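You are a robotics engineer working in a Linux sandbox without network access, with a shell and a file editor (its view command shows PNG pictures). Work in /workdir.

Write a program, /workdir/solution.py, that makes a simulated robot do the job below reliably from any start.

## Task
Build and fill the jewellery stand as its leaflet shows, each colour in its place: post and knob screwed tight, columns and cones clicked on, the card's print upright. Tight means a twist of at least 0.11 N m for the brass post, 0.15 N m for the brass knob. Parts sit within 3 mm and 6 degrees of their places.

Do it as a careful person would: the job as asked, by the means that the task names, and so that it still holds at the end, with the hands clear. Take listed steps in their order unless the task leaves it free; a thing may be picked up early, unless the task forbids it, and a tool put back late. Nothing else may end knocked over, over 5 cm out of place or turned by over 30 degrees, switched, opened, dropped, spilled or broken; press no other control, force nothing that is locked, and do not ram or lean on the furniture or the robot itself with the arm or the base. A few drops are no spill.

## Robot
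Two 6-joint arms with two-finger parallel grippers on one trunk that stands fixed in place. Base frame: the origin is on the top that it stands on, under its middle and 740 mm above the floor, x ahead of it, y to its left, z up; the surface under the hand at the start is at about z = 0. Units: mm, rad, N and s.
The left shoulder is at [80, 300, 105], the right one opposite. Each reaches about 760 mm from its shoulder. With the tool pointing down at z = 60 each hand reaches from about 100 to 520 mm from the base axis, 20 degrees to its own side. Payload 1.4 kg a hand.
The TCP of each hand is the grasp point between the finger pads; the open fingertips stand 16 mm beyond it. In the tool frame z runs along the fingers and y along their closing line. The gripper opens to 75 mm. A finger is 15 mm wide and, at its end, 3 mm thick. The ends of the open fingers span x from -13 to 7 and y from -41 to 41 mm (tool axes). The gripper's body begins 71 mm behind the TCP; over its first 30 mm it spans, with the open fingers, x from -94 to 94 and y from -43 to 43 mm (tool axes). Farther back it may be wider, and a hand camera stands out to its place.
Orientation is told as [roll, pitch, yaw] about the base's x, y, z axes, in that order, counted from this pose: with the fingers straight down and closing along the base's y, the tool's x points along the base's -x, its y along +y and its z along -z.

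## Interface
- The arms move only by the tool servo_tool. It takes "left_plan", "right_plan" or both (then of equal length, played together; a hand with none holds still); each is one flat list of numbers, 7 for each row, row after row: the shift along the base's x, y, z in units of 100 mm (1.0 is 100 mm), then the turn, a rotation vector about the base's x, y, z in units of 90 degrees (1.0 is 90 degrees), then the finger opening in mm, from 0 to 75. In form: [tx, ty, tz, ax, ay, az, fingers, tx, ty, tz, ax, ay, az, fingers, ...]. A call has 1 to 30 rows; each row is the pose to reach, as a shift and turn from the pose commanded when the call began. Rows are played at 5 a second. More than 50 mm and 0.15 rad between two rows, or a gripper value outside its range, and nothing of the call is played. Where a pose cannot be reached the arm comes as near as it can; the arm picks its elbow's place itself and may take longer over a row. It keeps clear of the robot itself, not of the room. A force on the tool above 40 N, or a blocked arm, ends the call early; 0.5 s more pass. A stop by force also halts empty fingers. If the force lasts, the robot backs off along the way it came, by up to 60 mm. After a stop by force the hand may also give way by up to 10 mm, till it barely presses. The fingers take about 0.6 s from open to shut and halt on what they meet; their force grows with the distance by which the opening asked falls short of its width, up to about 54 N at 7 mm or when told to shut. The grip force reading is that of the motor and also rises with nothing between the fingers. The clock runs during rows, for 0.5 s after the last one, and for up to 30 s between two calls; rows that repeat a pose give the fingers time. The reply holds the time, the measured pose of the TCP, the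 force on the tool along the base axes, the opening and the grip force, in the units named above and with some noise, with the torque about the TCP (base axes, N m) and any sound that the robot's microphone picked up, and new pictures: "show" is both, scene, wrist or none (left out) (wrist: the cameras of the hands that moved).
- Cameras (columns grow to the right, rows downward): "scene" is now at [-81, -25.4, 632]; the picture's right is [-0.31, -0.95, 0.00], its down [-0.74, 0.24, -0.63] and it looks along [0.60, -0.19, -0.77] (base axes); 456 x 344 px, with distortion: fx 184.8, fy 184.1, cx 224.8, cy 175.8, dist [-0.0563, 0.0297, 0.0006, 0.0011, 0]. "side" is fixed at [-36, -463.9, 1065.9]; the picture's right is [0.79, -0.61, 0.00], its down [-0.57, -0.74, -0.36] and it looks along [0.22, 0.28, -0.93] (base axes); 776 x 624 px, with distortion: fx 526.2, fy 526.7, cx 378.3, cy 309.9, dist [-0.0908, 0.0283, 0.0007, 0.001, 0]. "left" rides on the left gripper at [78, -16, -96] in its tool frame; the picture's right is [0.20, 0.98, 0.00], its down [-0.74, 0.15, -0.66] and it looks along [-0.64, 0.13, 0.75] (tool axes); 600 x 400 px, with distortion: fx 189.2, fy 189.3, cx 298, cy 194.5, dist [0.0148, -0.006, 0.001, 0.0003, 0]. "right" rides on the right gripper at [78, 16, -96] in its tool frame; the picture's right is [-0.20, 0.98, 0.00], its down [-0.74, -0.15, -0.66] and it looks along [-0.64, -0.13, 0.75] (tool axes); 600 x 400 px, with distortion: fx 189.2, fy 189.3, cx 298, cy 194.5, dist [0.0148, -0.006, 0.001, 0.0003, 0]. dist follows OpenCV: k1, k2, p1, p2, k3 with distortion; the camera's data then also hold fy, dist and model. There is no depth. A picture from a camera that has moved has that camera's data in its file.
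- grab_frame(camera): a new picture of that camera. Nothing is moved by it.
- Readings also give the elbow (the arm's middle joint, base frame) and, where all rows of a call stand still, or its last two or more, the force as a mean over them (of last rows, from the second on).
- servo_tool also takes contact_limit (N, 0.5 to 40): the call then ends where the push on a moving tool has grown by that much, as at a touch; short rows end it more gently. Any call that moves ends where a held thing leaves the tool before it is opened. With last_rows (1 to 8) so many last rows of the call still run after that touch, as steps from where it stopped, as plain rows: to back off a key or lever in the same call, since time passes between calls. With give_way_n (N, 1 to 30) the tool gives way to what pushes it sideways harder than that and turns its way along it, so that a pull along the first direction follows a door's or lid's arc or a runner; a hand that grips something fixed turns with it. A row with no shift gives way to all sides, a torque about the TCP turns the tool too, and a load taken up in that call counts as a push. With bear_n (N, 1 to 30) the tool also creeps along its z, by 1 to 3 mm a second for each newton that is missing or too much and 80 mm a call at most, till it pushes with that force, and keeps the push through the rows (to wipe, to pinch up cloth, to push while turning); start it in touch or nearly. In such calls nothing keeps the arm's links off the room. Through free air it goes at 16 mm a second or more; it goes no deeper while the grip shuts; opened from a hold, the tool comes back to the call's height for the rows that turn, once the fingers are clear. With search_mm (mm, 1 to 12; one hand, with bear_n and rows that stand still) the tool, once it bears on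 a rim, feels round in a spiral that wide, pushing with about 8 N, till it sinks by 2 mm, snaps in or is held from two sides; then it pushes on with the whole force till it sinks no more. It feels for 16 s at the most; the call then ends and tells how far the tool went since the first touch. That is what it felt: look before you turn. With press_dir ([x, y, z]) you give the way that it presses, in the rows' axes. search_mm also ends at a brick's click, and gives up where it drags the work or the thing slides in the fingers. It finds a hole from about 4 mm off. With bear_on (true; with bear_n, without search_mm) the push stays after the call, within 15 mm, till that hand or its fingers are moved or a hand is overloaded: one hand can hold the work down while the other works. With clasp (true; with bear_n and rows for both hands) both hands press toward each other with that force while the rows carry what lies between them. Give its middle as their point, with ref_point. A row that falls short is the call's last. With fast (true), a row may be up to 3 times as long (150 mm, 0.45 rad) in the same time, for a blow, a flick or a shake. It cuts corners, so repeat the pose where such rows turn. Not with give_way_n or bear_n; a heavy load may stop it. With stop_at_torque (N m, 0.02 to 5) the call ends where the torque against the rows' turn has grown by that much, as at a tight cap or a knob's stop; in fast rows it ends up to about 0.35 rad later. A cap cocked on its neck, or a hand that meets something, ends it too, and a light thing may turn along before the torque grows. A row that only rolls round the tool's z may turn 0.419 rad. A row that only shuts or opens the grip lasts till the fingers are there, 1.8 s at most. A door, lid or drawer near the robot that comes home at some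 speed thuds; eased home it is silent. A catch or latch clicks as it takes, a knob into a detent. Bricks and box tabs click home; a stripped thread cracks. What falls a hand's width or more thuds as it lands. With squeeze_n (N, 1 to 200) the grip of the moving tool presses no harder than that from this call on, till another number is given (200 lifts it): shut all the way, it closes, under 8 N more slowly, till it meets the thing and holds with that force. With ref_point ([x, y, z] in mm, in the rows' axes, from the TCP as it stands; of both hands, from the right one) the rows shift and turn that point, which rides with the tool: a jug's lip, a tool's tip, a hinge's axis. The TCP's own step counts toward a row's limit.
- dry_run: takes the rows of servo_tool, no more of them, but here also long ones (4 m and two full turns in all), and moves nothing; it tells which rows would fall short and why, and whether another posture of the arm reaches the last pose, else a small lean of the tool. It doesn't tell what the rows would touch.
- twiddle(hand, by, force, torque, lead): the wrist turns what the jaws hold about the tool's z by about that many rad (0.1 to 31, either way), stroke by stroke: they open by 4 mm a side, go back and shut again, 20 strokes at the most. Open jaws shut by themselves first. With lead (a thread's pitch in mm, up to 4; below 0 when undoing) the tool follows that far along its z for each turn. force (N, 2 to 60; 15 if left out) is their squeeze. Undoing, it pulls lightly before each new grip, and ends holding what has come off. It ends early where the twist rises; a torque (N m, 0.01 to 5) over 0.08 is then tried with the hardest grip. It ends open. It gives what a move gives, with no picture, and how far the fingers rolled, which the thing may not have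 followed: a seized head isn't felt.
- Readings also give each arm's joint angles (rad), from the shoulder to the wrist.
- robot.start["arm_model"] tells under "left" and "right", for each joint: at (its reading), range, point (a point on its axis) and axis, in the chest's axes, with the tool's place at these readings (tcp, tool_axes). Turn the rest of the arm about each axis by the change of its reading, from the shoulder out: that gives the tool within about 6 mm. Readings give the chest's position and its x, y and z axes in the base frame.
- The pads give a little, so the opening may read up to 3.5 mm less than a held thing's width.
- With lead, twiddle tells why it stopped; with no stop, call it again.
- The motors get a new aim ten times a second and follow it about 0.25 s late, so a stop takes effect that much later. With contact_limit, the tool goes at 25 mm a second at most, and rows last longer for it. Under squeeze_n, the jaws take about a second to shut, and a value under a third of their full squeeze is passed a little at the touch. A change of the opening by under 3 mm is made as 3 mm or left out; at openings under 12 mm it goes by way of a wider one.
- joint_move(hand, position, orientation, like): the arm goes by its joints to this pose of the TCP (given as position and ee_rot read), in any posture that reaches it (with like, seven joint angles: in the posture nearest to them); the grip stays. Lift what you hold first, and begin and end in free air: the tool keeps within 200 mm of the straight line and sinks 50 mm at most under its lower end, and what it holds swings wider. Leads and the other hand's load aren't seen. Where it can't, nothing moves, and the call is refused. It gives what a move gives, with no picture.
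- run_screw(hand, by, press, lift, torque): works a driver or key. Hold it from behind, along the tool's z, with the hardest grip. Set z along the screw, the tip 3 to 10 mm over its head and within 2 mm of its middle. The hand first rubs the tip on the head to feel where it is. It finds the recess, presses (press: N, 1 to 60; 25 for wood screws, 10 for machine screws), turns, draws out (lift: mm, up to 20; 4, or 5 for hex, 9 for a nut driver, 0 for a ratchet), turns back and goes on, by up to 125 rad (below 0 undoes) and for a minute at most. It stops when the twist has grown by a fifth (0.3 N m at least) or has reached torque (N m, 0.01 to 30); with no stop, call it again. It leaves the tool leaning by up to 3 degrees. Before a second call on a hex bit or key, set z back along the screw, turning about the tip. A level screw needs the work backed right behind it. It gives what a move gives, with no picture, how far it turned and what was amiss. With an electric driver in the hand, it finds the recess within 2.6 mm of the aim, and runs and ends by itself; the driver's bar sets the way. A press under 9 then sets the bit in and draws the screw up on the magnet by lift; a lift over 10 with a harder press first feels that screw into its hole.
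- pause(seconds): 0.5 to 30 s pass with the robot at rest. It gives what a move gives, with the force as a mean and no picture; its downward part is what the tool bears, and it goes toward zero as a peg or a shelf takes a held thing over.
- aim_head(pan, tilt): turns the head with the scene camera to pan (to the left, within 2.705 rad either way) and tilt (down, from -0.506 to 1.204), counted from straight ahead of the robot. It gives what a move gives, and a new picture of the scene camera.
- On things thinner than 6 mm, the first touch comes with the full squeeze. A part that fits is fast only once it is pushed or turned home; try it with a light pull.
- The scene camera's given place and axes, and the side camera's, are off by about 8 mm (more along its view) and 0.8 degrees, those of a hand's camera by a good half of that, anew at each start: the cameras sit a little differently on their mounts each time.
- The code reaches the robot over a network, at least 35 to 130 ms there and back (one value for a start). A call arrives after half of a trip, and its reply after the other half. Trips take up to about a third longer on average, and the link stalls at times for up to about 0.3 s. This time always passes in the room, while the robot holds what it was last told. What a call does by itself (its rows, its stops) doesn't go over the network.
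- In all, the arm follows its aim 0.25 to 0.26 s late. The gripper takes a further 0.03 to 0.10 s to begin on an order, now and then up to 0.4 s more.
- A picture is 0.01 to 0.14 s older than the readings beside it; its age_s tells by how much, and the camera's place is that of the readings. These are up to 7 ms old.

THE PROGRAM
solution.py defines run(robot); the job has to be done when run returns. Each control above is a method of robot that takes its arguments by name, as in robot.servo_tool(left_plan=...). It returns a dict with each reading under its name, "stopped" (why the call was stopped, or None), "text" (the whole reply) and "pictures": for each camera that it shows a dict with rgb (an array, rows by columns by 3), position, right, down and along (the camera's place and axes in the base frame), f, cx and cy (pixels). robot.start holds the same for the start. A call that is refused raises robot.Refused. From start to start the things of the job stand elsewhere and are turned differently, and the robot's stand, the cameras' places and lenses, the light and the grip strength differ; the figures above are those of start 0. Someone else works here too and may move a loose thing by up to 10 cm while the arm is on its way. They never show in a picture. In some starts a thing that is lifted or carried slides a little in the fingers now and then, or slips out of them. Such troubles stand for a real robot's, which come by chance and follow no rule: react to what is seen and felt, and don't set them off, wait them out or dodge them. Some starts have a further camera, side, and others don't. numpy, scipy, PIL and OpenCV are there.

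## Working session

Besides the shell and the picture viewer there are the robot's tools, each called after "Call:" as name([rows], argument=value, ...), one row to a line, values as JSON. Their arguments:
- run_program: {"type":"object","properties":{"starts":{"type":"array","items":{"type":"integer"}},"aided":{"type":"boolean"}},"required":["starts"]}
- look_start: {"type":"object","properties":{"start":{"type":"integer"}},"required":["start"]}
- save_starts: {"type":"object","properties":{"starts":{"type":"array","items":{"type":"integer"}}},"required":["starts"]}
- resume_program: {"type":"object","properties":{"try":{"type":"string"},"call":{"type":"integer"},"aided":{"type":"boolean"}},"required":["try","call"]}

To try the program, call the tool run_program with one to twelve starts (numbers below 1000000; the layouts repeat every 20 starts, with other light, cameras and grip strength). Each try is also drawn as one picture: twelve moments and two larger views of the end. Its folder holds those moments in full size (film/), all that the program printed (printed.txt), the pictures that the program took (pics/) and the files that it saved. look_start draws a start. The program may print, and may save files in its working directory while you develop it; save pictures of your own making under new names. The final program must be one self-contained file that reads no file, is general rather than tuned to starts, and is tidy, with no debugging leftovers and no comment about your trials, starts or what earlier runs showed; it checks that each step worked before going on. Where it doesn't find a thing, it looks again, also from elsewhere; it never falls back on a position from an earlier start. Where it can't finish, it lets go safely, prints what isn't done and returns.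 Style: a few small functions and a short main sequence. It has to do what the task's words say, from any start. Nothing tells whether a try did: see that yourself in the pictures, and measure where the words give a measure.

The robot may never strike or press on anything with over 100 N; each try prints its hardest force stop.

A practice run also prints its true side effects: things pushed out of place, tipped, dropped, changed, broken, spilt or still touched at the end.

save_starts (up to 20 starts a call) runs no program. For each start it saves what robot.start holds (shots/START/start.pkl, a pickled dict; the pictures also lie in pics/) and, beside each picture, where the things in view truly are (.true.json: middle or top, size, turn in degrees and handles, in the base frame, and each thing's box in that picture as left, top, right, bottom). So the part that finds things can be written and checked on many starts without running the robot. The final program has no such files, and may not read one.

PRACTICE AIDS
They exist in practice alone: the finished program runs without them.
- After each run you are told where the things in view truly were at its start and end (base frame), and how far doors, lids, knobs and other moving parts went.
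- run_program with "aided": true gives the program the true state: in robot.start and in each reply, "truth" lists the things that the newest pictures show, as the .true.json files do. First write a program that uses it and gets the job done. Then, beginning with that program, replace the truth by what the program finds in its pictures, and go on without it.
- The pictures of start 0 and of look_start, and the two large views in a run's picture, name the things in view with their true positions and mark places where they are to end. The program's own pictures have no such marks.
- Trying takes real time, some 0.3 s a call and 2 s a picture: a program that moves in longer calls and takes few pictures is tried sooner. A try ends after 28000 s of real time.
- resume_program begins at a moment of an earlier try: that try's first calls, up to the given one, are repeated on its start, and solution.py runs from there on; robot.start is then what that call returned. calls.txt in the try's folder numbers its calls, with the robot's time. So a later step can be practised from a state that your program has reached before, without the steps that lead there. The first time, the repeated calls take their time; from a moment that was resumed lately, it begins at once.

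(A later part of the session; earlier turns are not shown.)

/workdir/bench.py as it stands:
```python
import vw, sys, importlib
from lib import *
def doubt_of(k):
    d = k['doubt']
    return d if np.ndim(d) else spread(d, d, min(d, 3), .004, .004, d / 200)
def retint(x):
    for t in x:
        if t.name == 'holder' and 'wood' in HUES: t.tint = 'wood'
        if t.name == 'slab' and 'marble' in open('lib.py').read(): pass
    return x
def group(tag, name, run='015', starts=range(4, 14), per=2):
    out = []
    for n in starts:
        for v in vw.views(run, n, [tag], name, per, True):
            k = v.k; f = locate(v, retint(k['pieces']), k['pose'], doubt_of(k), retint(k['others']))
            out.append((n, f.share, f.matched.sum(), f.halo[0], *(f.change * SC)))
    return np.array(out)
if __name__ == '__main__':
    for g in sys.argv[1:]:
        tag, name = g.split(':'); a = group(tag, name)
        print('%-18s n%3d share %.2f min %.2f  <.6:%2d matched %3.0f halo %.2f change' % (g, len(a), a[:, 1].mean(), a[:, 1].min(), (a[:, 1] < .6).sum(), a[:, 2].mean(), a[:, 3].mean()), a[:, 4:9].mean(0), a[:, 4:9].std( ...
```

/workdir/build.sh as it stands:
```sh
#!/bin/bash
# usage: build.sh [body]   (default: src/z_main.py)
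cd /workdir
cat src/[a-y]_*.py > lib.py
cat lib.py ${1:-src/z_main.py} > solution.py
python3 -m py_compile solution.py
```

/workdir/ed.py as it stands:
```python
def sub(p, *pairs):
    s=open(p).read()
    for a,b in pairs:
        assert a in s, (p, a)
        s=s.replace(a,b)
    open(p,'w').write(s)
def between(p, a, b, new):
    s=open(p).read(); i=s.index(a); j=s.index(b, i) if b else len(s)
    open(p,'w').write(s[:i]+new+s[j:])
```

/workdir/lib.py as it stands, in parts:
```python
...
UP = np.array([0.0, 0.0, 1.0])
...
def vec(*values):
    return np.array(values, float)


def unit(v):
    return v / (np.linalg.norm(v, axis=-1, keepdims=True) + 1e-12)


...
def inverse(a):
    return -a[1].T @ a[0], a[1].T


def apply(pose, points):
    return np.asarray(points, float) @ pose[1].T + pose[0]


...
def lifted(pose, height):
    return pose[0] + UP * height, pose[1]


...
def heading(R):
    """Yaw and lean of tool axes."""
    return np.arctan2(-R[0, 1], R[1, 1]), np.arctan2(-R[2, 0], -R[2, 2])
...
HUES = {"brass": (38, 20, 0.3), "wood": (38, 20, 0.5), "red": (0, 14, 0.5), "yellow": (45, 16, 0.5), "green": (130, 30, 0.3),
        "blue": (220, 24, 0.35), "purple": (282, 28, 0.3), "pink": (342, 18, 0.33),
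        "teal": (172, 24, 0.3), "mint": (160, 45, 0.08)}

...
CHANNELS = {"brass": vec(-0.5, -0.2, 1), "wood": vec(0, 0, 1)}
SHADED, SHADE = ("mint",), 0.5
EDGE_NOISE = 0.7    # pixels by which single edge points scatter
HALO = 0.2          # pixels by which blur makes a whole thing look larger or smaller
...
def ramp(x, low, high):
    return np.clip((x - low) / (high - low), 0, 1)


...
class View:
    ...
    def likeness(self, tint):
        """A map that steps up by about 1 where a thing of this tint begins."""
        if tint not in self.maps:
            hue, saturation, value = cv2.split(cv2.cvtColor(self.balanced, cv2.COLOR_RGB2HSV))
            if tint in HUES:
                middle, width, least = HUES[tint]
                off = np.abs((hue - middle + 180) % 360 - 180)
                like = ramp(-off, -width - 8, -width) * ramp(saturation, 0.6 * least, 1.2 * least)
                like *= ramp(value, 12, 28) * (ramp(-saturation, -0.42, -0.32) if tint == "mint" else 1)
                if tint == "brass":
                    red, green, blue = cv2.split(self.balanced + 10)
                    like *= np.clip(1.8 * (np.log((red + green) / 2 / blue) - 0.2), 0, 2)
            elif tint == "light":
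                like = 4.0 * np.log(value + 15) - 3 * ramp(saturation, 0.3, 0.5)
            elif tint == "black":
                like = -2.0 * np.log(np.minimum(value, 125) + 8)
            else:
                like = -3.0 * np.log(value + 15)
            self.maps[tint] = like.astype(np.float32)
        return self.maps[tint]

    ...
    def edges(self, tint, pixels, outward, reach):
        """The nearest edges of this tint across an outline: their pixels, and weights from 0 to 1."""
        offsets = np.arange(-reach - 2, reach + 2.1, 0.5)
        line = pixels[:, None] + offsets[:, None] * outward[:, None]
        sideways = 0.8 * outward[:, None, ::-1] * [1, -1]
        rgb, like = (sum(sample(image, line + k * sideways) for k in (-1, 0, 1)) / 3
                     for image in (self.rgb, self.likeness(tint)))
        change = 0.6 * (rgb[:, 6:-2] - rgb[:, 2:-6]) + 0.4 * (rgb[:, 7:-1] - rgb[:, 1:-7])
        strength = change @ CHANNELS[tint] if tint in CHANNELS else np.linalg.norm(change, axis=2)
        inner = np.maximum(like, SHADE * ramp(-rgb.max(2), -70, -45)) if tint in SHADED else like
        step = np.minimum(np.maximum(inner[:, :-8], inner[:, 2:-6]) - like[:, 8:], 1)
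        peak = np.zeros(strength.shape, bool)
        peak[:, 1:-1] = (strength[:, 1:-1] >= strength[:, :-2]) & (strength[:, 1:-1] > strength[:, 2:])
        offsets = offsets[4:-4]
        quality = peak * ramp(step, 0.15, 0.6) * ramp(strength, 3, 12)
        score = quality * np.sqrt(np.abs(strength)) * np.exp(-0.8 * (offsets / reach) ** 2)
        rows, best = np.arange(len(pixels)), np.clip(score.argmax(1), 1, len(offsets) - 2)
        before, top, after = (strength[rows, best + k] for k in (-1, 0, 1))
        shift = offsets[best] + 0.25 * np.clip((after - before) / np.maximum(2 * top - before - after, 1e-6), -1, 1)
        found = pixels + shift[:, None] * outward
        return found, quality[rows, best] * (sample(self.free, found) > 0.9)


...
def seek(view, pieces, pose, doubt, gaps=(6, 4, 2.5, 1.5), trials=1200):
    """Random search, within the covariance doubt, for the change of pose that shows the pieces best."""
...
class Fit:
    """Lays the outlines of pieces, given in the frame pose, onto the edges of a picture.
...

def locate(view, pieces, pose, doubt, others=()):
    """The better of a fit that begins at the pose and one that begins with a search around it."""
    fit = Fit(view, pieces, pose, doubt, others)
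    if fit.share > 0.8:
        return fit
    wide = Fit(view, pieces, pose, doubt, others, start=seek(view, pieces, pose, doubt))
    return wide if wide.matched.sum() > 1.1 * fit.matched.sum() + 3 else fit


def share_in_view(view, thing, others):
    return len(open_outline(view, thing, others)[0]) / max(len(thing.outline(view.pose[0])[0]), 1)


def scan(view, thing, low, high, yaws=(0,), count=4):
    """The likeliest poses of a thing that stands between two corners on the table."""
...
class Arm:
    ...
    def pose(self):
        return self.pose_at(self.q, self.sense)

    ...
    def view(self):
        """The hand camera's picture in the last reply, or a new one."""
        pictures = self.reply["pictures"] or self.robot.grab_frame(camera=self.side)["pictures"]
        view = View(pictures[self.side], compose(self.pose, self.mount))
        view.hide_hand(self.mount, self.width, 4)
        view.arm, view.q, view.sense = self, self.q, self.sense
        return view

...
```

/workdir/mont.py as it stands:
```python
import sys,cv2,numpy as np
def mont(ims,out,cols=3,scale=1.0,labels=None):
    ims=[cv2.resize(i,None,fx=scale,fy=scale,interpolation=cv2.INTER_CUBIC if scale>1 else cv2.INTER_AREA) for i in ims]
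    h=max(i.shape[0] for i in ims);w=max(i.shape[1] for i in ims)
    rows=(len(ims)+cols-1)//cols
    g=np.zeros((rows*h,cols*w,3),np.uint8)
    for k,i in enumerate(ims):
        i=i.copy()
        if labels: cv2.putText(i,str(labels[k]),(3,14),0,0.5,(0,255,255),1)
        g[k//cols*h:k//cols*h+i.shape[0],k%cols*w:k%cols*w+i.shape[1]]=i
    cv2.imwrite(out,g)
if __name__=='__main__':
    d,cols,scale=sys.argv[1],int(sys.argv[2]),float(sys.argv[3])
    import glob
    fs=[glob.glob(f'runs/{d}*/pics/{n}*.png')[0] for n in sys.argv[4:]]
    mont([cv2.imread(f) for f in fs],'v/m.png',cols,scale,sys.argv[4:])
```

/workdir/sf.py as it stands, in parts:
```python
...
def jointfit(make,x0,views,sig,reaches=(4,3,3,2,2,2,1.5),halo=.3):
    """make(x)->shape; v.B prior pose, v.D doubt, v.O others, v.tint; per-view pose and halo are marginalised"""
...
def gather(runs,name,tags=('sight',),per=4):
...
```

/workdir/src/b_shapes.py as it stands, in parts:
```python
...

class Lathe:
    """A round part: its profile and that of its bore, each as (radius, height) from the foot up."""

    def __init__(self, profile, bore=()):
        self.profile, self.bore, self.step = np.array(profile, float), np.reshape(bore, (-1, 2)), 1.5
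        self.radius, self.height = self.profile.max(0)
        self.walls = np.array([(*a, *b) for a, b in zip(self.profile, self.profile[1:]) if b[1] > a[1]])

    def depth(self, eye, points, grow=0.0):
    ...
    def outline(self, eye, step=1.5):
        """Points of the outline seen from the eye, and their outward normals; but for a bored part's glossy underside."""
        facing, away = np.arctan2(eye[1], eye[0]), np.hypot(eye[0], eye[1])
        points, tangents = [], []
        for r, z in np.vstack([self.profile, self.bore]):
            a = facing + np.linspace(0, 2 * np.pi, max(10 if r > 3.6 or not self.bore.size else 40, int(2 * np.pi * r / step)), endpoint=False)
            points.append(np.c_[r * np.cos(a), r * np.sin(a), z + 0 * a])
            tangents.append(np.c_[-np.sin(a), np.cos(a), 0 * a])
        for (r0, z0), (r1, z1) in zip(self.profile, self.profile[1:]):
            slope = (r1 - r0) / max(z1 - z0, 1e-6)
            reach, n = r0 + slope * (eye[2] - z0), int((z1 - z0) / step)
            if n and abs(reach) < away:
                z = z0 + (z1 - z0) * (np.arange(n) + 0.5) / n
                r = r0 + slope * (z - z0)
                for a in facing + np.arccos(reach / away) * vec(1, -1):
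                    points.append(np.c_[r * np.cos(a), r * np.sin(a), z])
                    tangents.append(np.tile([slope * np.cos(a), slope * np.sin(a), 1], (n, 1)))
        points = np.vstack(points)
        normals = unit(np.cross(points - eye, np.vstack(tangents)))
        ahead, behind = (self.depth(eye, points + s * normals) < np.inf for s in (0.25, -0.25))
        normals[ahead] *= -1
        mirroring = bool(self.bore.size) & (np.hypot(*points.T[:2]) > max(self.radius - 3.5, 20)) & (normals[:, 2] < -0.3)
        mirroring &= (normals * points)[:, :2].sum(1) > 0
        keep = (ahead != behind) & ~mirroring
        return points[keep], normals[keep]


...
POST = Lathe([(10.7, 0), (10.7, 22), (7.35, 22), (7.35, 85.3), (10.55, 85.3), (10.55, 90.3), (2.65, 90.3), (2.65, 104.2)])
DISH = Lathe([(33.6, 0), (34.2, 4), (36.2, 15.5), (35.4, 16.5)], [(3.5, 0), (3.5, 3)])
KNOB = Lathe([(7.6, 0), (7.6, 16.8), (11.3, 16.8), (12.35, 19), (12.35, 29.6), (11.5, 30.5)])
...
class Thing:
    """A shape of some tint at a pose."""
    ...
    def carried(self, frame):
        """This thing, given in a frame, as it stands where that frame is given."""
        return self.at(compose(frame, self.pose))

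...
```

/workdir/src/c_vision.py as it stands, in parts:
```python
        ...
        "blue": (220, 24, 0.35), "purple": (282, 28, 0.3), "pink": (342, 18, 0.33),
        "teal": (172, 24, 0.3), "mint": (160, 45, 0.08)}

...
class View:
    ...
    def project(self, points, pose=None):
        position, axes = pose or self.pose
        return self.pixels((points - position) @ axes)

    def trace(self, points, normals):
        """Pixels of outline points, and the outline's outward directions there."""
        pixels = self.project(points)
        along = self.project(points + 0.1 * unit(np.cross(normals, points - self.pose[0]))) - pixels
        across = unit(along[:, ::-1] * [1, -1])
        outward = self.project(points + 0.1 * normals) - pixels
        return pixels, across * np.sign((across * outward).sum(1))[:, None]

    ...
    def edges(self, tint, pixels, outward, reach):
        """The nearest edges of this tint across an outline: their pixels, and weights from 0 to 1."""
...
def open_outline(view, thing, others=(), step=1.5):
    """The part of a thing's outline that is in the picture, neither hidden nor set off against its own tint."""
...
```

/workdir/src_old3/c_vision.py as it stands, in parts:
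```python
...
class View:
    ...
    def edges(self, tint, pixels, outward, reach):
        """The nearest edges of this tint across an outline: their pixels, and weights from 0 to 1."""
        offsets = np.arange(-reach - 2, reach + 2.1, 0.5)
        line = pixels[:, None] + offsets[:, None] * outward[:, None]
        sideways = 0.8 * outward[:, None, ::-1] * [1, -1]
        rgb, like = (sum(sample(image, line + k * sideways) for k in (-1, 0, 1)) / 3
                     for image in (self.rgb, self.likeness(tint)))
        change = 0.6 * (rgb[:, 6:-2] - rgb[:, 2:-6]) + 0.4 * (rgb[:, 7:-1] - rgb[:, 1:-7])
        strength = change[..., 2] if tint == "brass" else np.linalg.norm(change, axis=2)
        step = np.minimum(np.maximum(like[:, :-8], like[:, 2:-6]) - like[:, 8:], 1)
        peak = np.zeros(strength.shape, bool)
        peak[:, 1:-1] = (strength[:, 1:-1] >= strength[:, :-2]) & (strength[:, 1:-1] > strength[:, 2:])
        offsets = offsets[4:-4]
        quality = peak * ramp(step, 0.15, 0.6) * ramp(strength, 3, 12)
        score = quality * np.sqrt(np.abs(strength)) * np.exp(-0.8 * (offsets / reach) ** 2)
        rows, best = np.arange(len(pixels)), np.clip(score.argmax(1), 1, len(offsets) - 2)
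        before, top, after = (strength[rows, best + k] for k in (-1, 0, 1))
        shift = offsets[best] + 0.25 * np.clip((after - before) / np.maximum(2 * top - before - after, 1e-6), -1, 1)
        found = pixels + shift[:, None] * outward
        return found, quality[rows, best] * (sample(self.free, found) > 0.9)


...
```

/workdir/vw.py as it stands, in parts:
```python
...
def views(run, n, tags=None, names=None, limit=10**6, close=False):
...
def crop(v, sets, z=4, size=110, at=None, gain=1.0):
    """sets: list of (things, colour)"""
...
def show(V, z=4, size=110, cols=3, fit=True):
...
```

View /workdir/v/m.png

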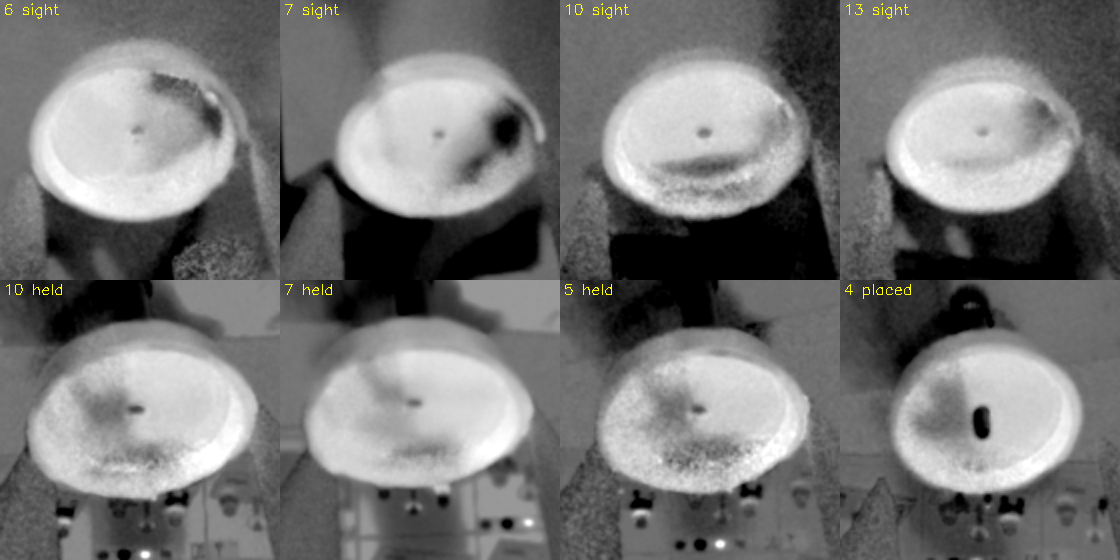

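```bash
cd /workdir; python3 - <<'E'
from ed import *
between('src/c_vision.py','            if tint in HUES:\n','            elif tint == "light":','''            if tint in HUES:
                middle, width, least = HUES[tint]
                off = np.abs((hue - middle + 180) % 360 - 180)
                like = ramp(-off, -width - 8, -width) * ramp(saturation, 0.6 * least, 1.2 * least) * ramp(value, 12, 28)
                if tint in RATIOS:
                    like *= np.clip(np.log(self.balanced + 10) @ RATIOS[tint] - P[0], 0, 2)
            elif tint == "mint":
                like = np.clip(np.log(self.balanced + 10) @ RATIOS[tint], -P[1], P[2]) * ramp(-saturation * (hue > 90), -0.5, -0.4)
''')
sub('src/c_vision.py',(', "mint": (160, 45, 0.08)}','}\n# Where shadows mislead, ratios tell more: these are the weights of the logarithms of red, green and blue.\nRATIOS = {"brass": vec(0.9, 0.9, -1.8), "mint": vec(-9, 9, 0)}\nP=[.36,2,2]'),
('SHADED, SHADE = ("mint",), 0.5\n',''),
('''        inner = np.maximum(like, SHADE * ramp(-rgb.max(2), -70, -45)) if tint in SHADED else like
        step = np.minimum(np.maximum(inner[:, :-8], inner[:, 2:-6]) - like[:, 8:], 1)''','''        step = np.minimum(np.maximum(like[:, :-8], like[:, 2:-6]) - like[:, 8:], 1)'''))
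sub('src/b_shapes.py',("keep = (ahead != behind) & ~mirroring","keep = (ahead != behind) & ~(mirroring & MIRR[0])"),("class Lathe:","MIRR=[True]\nclass Lathe:"))
E
./build.sh x7.py; cat > t1.py <<'E'
import lib,bench,sys
from lib import *
G="sight:dish held:dish placed:dish".split()
for gain,P,C,M in [(9,[2,2],None,True),(9,[2,2],(2,-2,0),True),(9,[2,2],(2,-2,0),False),(9,[1,1.3],(2,-2,0),True),(9,[1,1.3],None,True),(6,[2,2],(2,-2,0),True),(9,[2,2],(2,-1.8,0),True),(9,[2,2],(2,-2.2,0),True)]:
    lib.P[1:]=P; lib.RATIOS['mint']=vec(-gain,gain,0); lib.MIRR[0]=M; lib.CHANNELS.pop('mint',0)
    if C: lib.CHANNELS['mint']=vec(*C)
    A=[bench.group(*g.split(':'),per=3) for g in G]
    print(gain,P,C,M,' '.join('%.2f/%.2f/%.2f'%(a[:,1].mean(),np.percentile(a[:,1],15),a[:,3].mean()) for a in A),A[1][:,4:9].std(0),flush=True)
for g in ('sight:knob','sight:gold','sight:teal','held:teal','sight:pink','placed:white','placed:yellow','placed:green','placed:purple','placed:red','placed:blue'):
    a=bench.group(*g.split(':'),per=1); print(g,len(a),'%.2f/%.2f/%.2f'%(a[:,1].mean(),np.percentile(a[:,1],15),a[:,3].mean()),a[:,2].mean().round(),a[:,4:9].mean(0))
E
python3 t1.py
```

```text
9 [2, 2] None True 0.79/0.71/-0.15 0.69/0.60/-0.21 0.80/0.77/-0.24 [ 1.4  1.3  1.4 18.2 19.9]
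9 [2, 2] (2, -2, 0) True 0.73/0.72/-0.21 0.66/0.56/-0.21 0.80/0.76/-0.14 [ 1.6  1.2  1.4 12.3 20.3]
9 [2, 2] (2, -2, 0) False 0.73/0.69/-0.27 0.65/0.52/-0.24 0.79/0.75/-0.15 [ 1.4  0.9  1.4 12.1 20.6]
9 [1, 1.3] (2, -2, 0) True 0.71/0.67/-0.18 0.64/0.54/-0.21 0.80/0.76/-0.14 [ 1.6  1.2  1.4 11.8 21.5]
9 [1, 1.3] None True 0.77/0.69/-0.05 0.68/0.57/-0.16 0.80/0.77/-0.26 [ 1.3  1.3  1.3 18.9 18.4]
6 [2, 2] (2, -2, 0) True 0.73/0.68/-0.21 0.64/0.53/-0.21 0.79/0.76/-0.14 [ 1.6  1.2  1.3 12.2 21.7]
9 [2, 2] (2, -1.8, 0) True 0.68/0.66/-0.04 0.68/0.60/-0.11 0.75/0.72/-0.11 [ 1.2  0.8  1.2 13.7 19.4]
9 [2, 2] (2, -2.2, 0) True 0.74/0.70/-0.25 0.63/0.56/-0.29 0.72/0.65/-0.22 [ 1.8  1.3  1.5 15.9 21.4]
sight:knob 8 0.90/0.94/0.03 99.0 [-0.9 -0.3  0.2 -1.1  1.7]
sight:gold 6 0.97/0.93/0.07 108.0 [ 1.4 -2.   2.2 -0.1 -0. ]
sight:teal 5 0.68/0.51/0.20 74.0 [-0.8 -1.   6.2 -0.2  0.1]
held:teal 5 0.69/0.56/-0.04 35.0 [ 0.   0.1 -0.5  5.9  4.1]
sight:pink 5 0.80/0.74/0.16 92.0 [ 2.  -2.2 -2.   0.1  0.7]
placed:white 9 0.90/0.86/0.09 121.0 [-1.5 -0.5  0.2  8.5  6.8]
placed:yellow 9 0.69/0.65/0.18 144.0 [  1.3   1.1   0.  -14.9  -2.2]
placed:green 9 0.64/0.59/-0.35 134.0 [ 0.3  0.3 -0.2 -4.2  5. ]
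placed:purple 8 0.82/0.81/-0.19 177.0 [-0.5  0.3 -0.1  7.9 -1.2]
placed:red 9 0.75/0.71/-0.29 157.0 [-0.4  0.4 -0.7 -2.5  5.9]
placed:blue 8 0.84/0.73/-0.45 186.0 [-0.6  0.7 -0.4  7.   2.7]
```

```bash
cd /workdir; sed -i 's/"mint": vec(-9, 9, 0)}/"teal": vec(-4, 4, 0), "mint": vec(-9, 9, 0)}/; s/"teal": (172, 24, 0.3)/"teal": (172, 30, 0.15)/' src/c_vision.py; ./build.sh x7.py; cat > t2.py <<'E'
from sf import *
R=[('015',n) for n in range(4,14)]
for g in ('sight:teal','held:teal'):
    a=bench.group(*g.split(':'),per=3); print(g,len(a),'%.2f/%.2f/%.2f'%(a[:,1].mean(),np.percentile(a[:,1],15),a[:,3].mean()),a[:,2].mean().round(),a[:,4:9].mean(0))
dish=lambda x: Lathe([(x[0],0),(x[1],4),(x[2],x[3]-1),(x[2]-.8,x[3])],[(x[4],0),(x[4],x[5])])
S=gather(R,'dish',('sight',),2); H=gather(R,'dish',('held',),2); x0=[33.6,34.2,36,16.5,3.5,3]; sig=[3,3,.2,2,1,2]
x=jointfit(dish,x0,S,sig); jointfit(dish,x0,H,sig);x=jointfit(dish,x0,S+H,sig)
ims=[];lab=[]
for v in S[::4][:4]+H[1::4][:4]:
    f=v.f;t=Thing('x',dish(x),'mint',*f.pose)
    P,N=open_outline(v,t,v.O,3); px,o=v.trace(P,N); fo,w=v.edges(t.tint,px,o,3)
    c=v.project(apply(t.pose,UP*8)); z,size=2,150
    im=crop(v,[],z,size,at=c); x0,y0=int(np.clip(c[0]-size/2,0,600-size)),int(np.clip(c[1]-size/2,0,400-size))
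    for a,b,ww in zip(px,fo,w):
        cv2.circle(im,tuple(np.round((a-[x0,y0]+.5)*z-.5).astype(int)),1,(0,255,0) if ww>.3 and np.linalg.norm(a-b)<.9 else (0,0,255),-1)
    ims.append(im);lab.append('%.2f'%(f.share))
mont(ims,'v/m.png',4,1,lab)
E
python3 t2.py
```

```text
sight:teal 15 0.72/0.56/0.15 80.0 [-0.76  0.26  1.86 -0.08  0.13]
held:teal 15 0.80/0.62/-0.06 39.0 [ 0.1   0.04 -0.32  4.   -1.7 ]
15 rms 0.27 share 0.84 halo 0.01 0.04 [34.08 34.4  36.54 15.03  4.35  2.4 ] +- [0.15 0.15 0.13 0.17 0.15 0.38]
16 rms 0.31 share 0.71 halo -0.01 0.1 [34.22 34.71 36.14 15.01  3.31  0.95] +- [0.1  0.1  0.1  0.11 0.08 0.09]
31 rms 0.28 share 0.78 halo 0.0 0.05 [34.09 34.36 36.51 15.07  4.2   2.27] +- [0.06 0.07 0.06 0.17 0.12 0.31]
```

View /workdir/v/m.png

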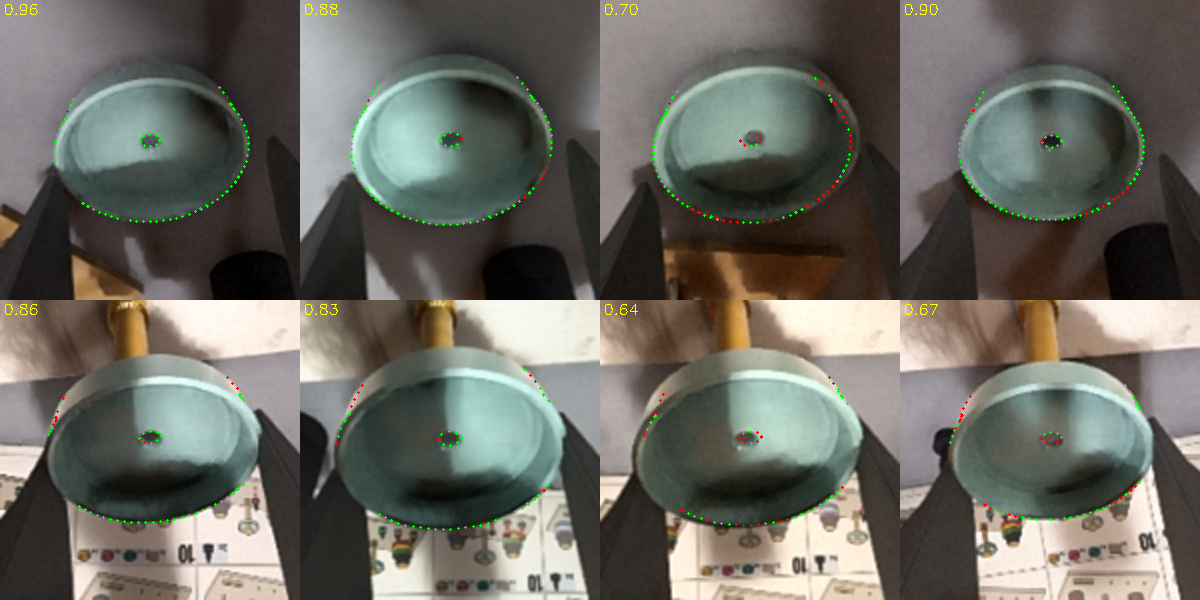

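```bash
cd /workdir; python3 - <<'E'
from ed import *
between('src/b_shapes.py','DISH = Lathe','KNOB =','DISH = Lathe([(34.1, 0), (34.4, 4), (36.4, 14.2), (35.6, 15.2)], [(4.1, 0), (4.1, 2.3)])\n')
sub('src/b_shapes.py',("keep = (ahead != behind) & ~(mirroring & MIRR[0])","keep = (ahead != behind) & ~mirroring"),("MIRR=[True]\n",""),("max(10 if r > 3.6 or not self.bore.size else 40,","max(10 if r > 5 or not self.bore.size else 40,"))
sub('src/c_vision.py',("RATIOS[tint] - P[0], 0, 2)","RATIOS[tint] - 0.36, 0, 2)"),("-P[1], P[2])","-3, 2)"),("\nP=[.36,2,2]",""))
between('src/c_vision.py','def locate','def share_in_view','''def locate(view, pieces, pose, doubt, others=()):
    """The best of fits that begin at the pose, where a search around it ends, and nearer and farther than those."""
    fit = Fit(view, pieces, pose, doubt, others)
    ray = np.r_[unit(pose[0] - view.pose[0]), 0, 0, 0]
    ray /= np.sqrt(ray @ np.linalg.solve(doubt, ray))
    for shift in (None, 1.2, -1.2):
        if fit.share < 0.9:
            start = seek(view, pieces, pose, doubt) if shift is None else fit.change + shift * ray
            other = Fit(view, pieces, pose, doubt, others, start=start, reaches=(5, 3, 2) if shift is None else (2, 2, 2))
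            fit = other if other.matched.sum() > 1.04 * fit.matched.sum() + 2 else fit
    return fit


''')
E
./build.sh x7.py; cat > t1.py <<'E'
import bench,lib,vw
from lib import *
for g in "sight:dish held:dish placed:dish sight:teal sight:pink sight:gold sight:knob held:post sight:cone sight:white".split():
    a=bench.group(*g.split(':'),per=3); print(g,len(a),'%.2f/%.2f/%.2f/%.2f'%(a[:,1].mean(),np.percentile(a[:,1],15),a[:,1].min(),a[:,3].mean()),a[:,2].mean().round(),a[:,4:9].mean(0),a[:,4:9].std(0))
V=[vw.views('015',n,['sight'],'teal',3,True)[i] for n,i in ((5,0),(8,0),(10,0),(11,0),(13,0),(13,1))]+[vw.views('015',n,['sight'],'pink',3,True)[i] for n,i in ((13,0),(13,2))]
vw.show(V,5,60,4)
E
python3 t1.py
```

```text
sight:dish 18 0.84/0.81/0.10/-0.09 179.0 [-0.6  1.1  2.4 -4.1  4.7] [1.3 1.6 2.3 2.1 1.9]
held:dish 24 0.72/0.59/0.49/-0.02 103.0 [  0.3  -0.1   0.2 -20.6  -8.5] [ 1.4  1.2  1.3 14.3 19.4]
placed:dish 8 0.83/0.78/0.77/-0.20 180.0 [ 0.4  0.2  1.1 -4.2  6.5] [ 0.6  0.4  0.6 10.1  7. ]
sight:teal 15 0.72/0.56/0.43/0.15 80.0 [-0.8  0.3  1.9 -0.1  0.1] [1.1 1.4 3.4 0.3 0.5]
sight:pink 15 0.81/0.72/0.70/0.16 92.0 [ 0.2 -1.  -0.9  0.1  0.5] [3.1 1.3 2.9 0.5 0.8]
sight:gold 18 0.95/0.91/0.81/0.03 107.0 [ 0.1 -1.2  0.9 -0.  -0.1] [2.8 1.7 3.1 0.5 0.6]
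sight:knob 17 0.89/0.92/0.29/0.04 100.0 [-1.1 -0.  -0.8 -1.2  1.8] [1.1 1.8 3.5 1.  0.8]
held:post 30 0.83/0.74/0.65/-0.10 120.0 [-1.4 -0.3 -0.7  1.1 -2.3] [ 0.8  1.   1.4 12.8 20.9]
sight:cone 23 0.96/0.94/0.92/0.12 101.0 [-0.2  0.8  0.6 -1.2  0.8] [1.  0.8 0.8 1.9 1.4]
sight:white 27 0.86/0.79/0.72/0.13 234.0 [-1.  -0.7  1.   0.7  2. ] [1.5 1.1 1.7 1.6 2.8]
```

View /workdir/v/m.png

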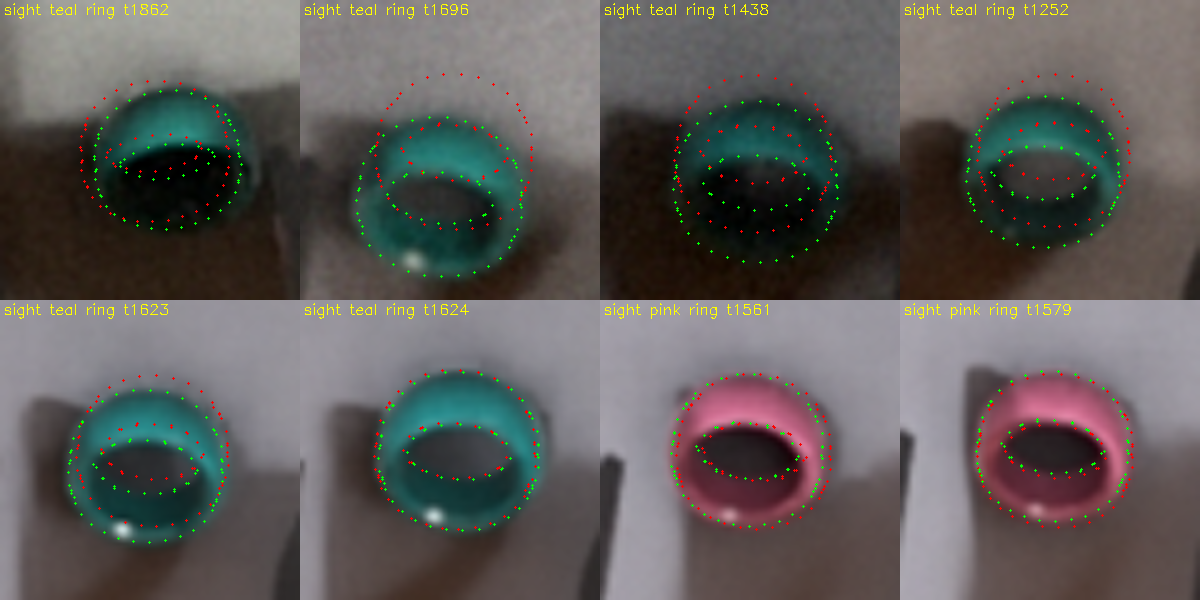

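```bash
cd /workdir; cat > t3.py <<'E'
from sf import *
np.set_printoptions(precision=1)
for n in (13,11,8):
    V=views('015',n,['held'],'teal'); v=[v for v in V if v.k['pose'][0][2]>55 and abs(v.k['pose'][0][1]+230)<40 and v.k['pose'][0][0]<300][1]
    tool=v.k['pose']; foot=v.k['pieces'][0].carried(tool).pose[0]; print(n,'foot',foot,'yaw lean %.2f %.2f'%heading(tool[1]))
    for h in (11+3,0):
      T=lifted(tool,18+10.5+h-foot[2])
      for o in v.k['others']:
        if o.name in('dish','knob') and o.pose[0][2]>50:
            a=np.linspace(0,6.28,60); P=apply(o.pose,np.c_[o.shape.radius*np.cos(a),o.shape.radius*np.sin(a),0*a+o.shape.height])
            L=apply(inverse(T),P); print('  h',h,o.name,'nearest x',L[L[:,0].argmax()],'least |y|',L[np.abs(L[:,1]).argmin()])
E
python3 t3.py; grep -A3 "put teal" runs/015_start{13,11,8}/dbg.txt | grep reach | head -12 | cut -c1-140; ls runs/015_start13/film
```

```text
13 foot [ 208.6 -247.    65.8] yaw lean 0.01 0.24
  h 14 dish nearest x [-73.1  12.3 -46. ] least |y| [-141.4   -0.4  -29. ]
  h 14 knob nearest x [-100.9   12.4  -58. ] least |y| [-113.2    0.2  -54.9]
  h 0 dish nearest x [-76.5  12.3 -59.6] least |y| [-144.8   -0.5  -42.6]
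  h 0 knob nearest x [-104.2   12.4  -71.6] least |y| [-116.6    0.1  -68.5]
11 foot [ 275.1 -230.4   64. ] yaw lean -0.00 0.27
  h 14 dish nearest x [-72.2  -5.7 -44.1] least |y| [-142.1   -0.1  -24.4]
  h 14 knob nearest x [-115.     2.8  -42.9] least |y| [-115.2    0.2  -42.9]
  h 0 dish nearest x [-76.   -5.7 -57.6] least |y| [-145.9   -0.1  -37.9]
  h 0 knob nearest x [-118.8    2.8  -56.4] least |y| [-119.     0.2  -56.3]
8 foot [ 250.7 -241.7   66.6] yaw lean 0.26 0.20
runs/015_start13/dbg.txt-  reach 0 lack 0 [ 202.6 -246.9   46.3] yaw 0.00 lean 0.26 top 209
runs/015_start13/dbg.txt-  reach 0 lack 1 [ 201.3 -247.2   46.7] yaw 0.00 lean 0.25 top 208
runs/015_start13/dbg.txt-  reach 0 lack 0 [ 205.7 -247.    47.9] yaw 0.00 lean 0.27 top 209
runs/015_start13/dbg.txt-  reach 0 lack 0 [ 204.4 -247.2   47.5] yaw 0.00 lean 0.27 top 210
runs/015_start11/dbg.txt-  reach 0 lack 0 [ 270.7 -231.2   47. ] yaw -0.00 lean 0.29 top 171
runs/015_start8/dbg.txt-  reach 0 lack 0 [ 249.  -242.4   46.8] yaw 0.26 lean 0.16 top 154
00_0s.png
01_68s.png
02_118s.png
03_185s.png
04_287s.png
05_461s.png
06_637s.png
07_829s.png
08_1020s.png
09_1260s.png
10_1550s.png
11_1833s.png
```

```bash
cd /workdir; python3 - <<'E'
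import cv2,numpy as np,glob
from mont import mont
ims=[]
for f in ('runs/015_start13/film/10_1550s.png','runs/015_start11/film/'+sorted(__import__('os').listdir('runs/015_start11/film'))[10]):
    im=cv2.imread(f); print(im.shape); ims.append(im)
mont(ims,'v/m.png',2,1,['',''])
E
```

```text
(400, 640, 3)
(400, 640, 3)
```

View /workdir/v/m.png

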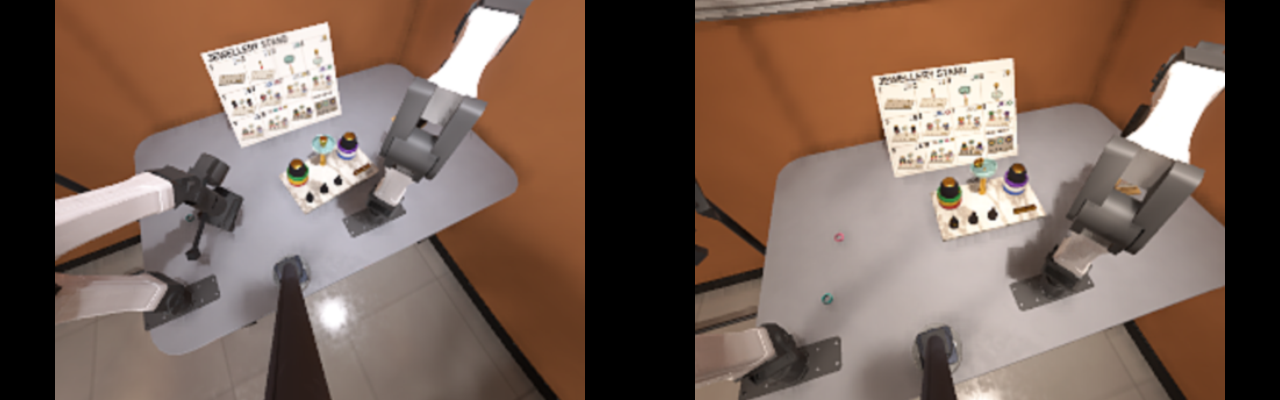

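```bash
cd /workdir; wc -l src/*.py; cat build.sh; cat dev_tail.py
```

```text
  107 src/a_geom.py
  232 src/b_shapes.py
  250 src/c_vision.py
  285 src/d_arm.py
   82 src/e_plan.py
  215 src/f_cell.py
  175 src/g_hand.py
  236 src/h_steps.py
   55 src/z_main.py
 1637 total
#!/bin/bash
# usage: build.sh [body]   (default: src/z_main.py)
cd /workdir
cat src/[a-y]_*.py > lib.py
cat lib.py ${1:-src/z_main.py} > solution.py
python3 -m py_compile solution.py
import os, traceback
def run(robot):
    cell, failed = Cell(robot), []
    try:
        persist(cell, Cell.survey, attempts=2)
        for step in leaflet_steps():
            if failed and failed[-1] in ('post', 'dish') and step.piece.name in ('dish', 'knob'): continue
            try: persist(cell, assemble, step, attempts=4)
            except Trouble as t:
                say("FAILED", step.piece.name, t); failed.append(step.piece.name)
                if len(failed) > 2: break
                persist(cell, finish, attempts=2)
        persist(cell, finish, attempts=2)
    except Exception: say("CRASH", traceback.format_exc()[-900:])
    say("END", failed, "t%.0f" % cell.arm.reply["time"], "cpu %.0f" % __import__("time").process_time())
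```

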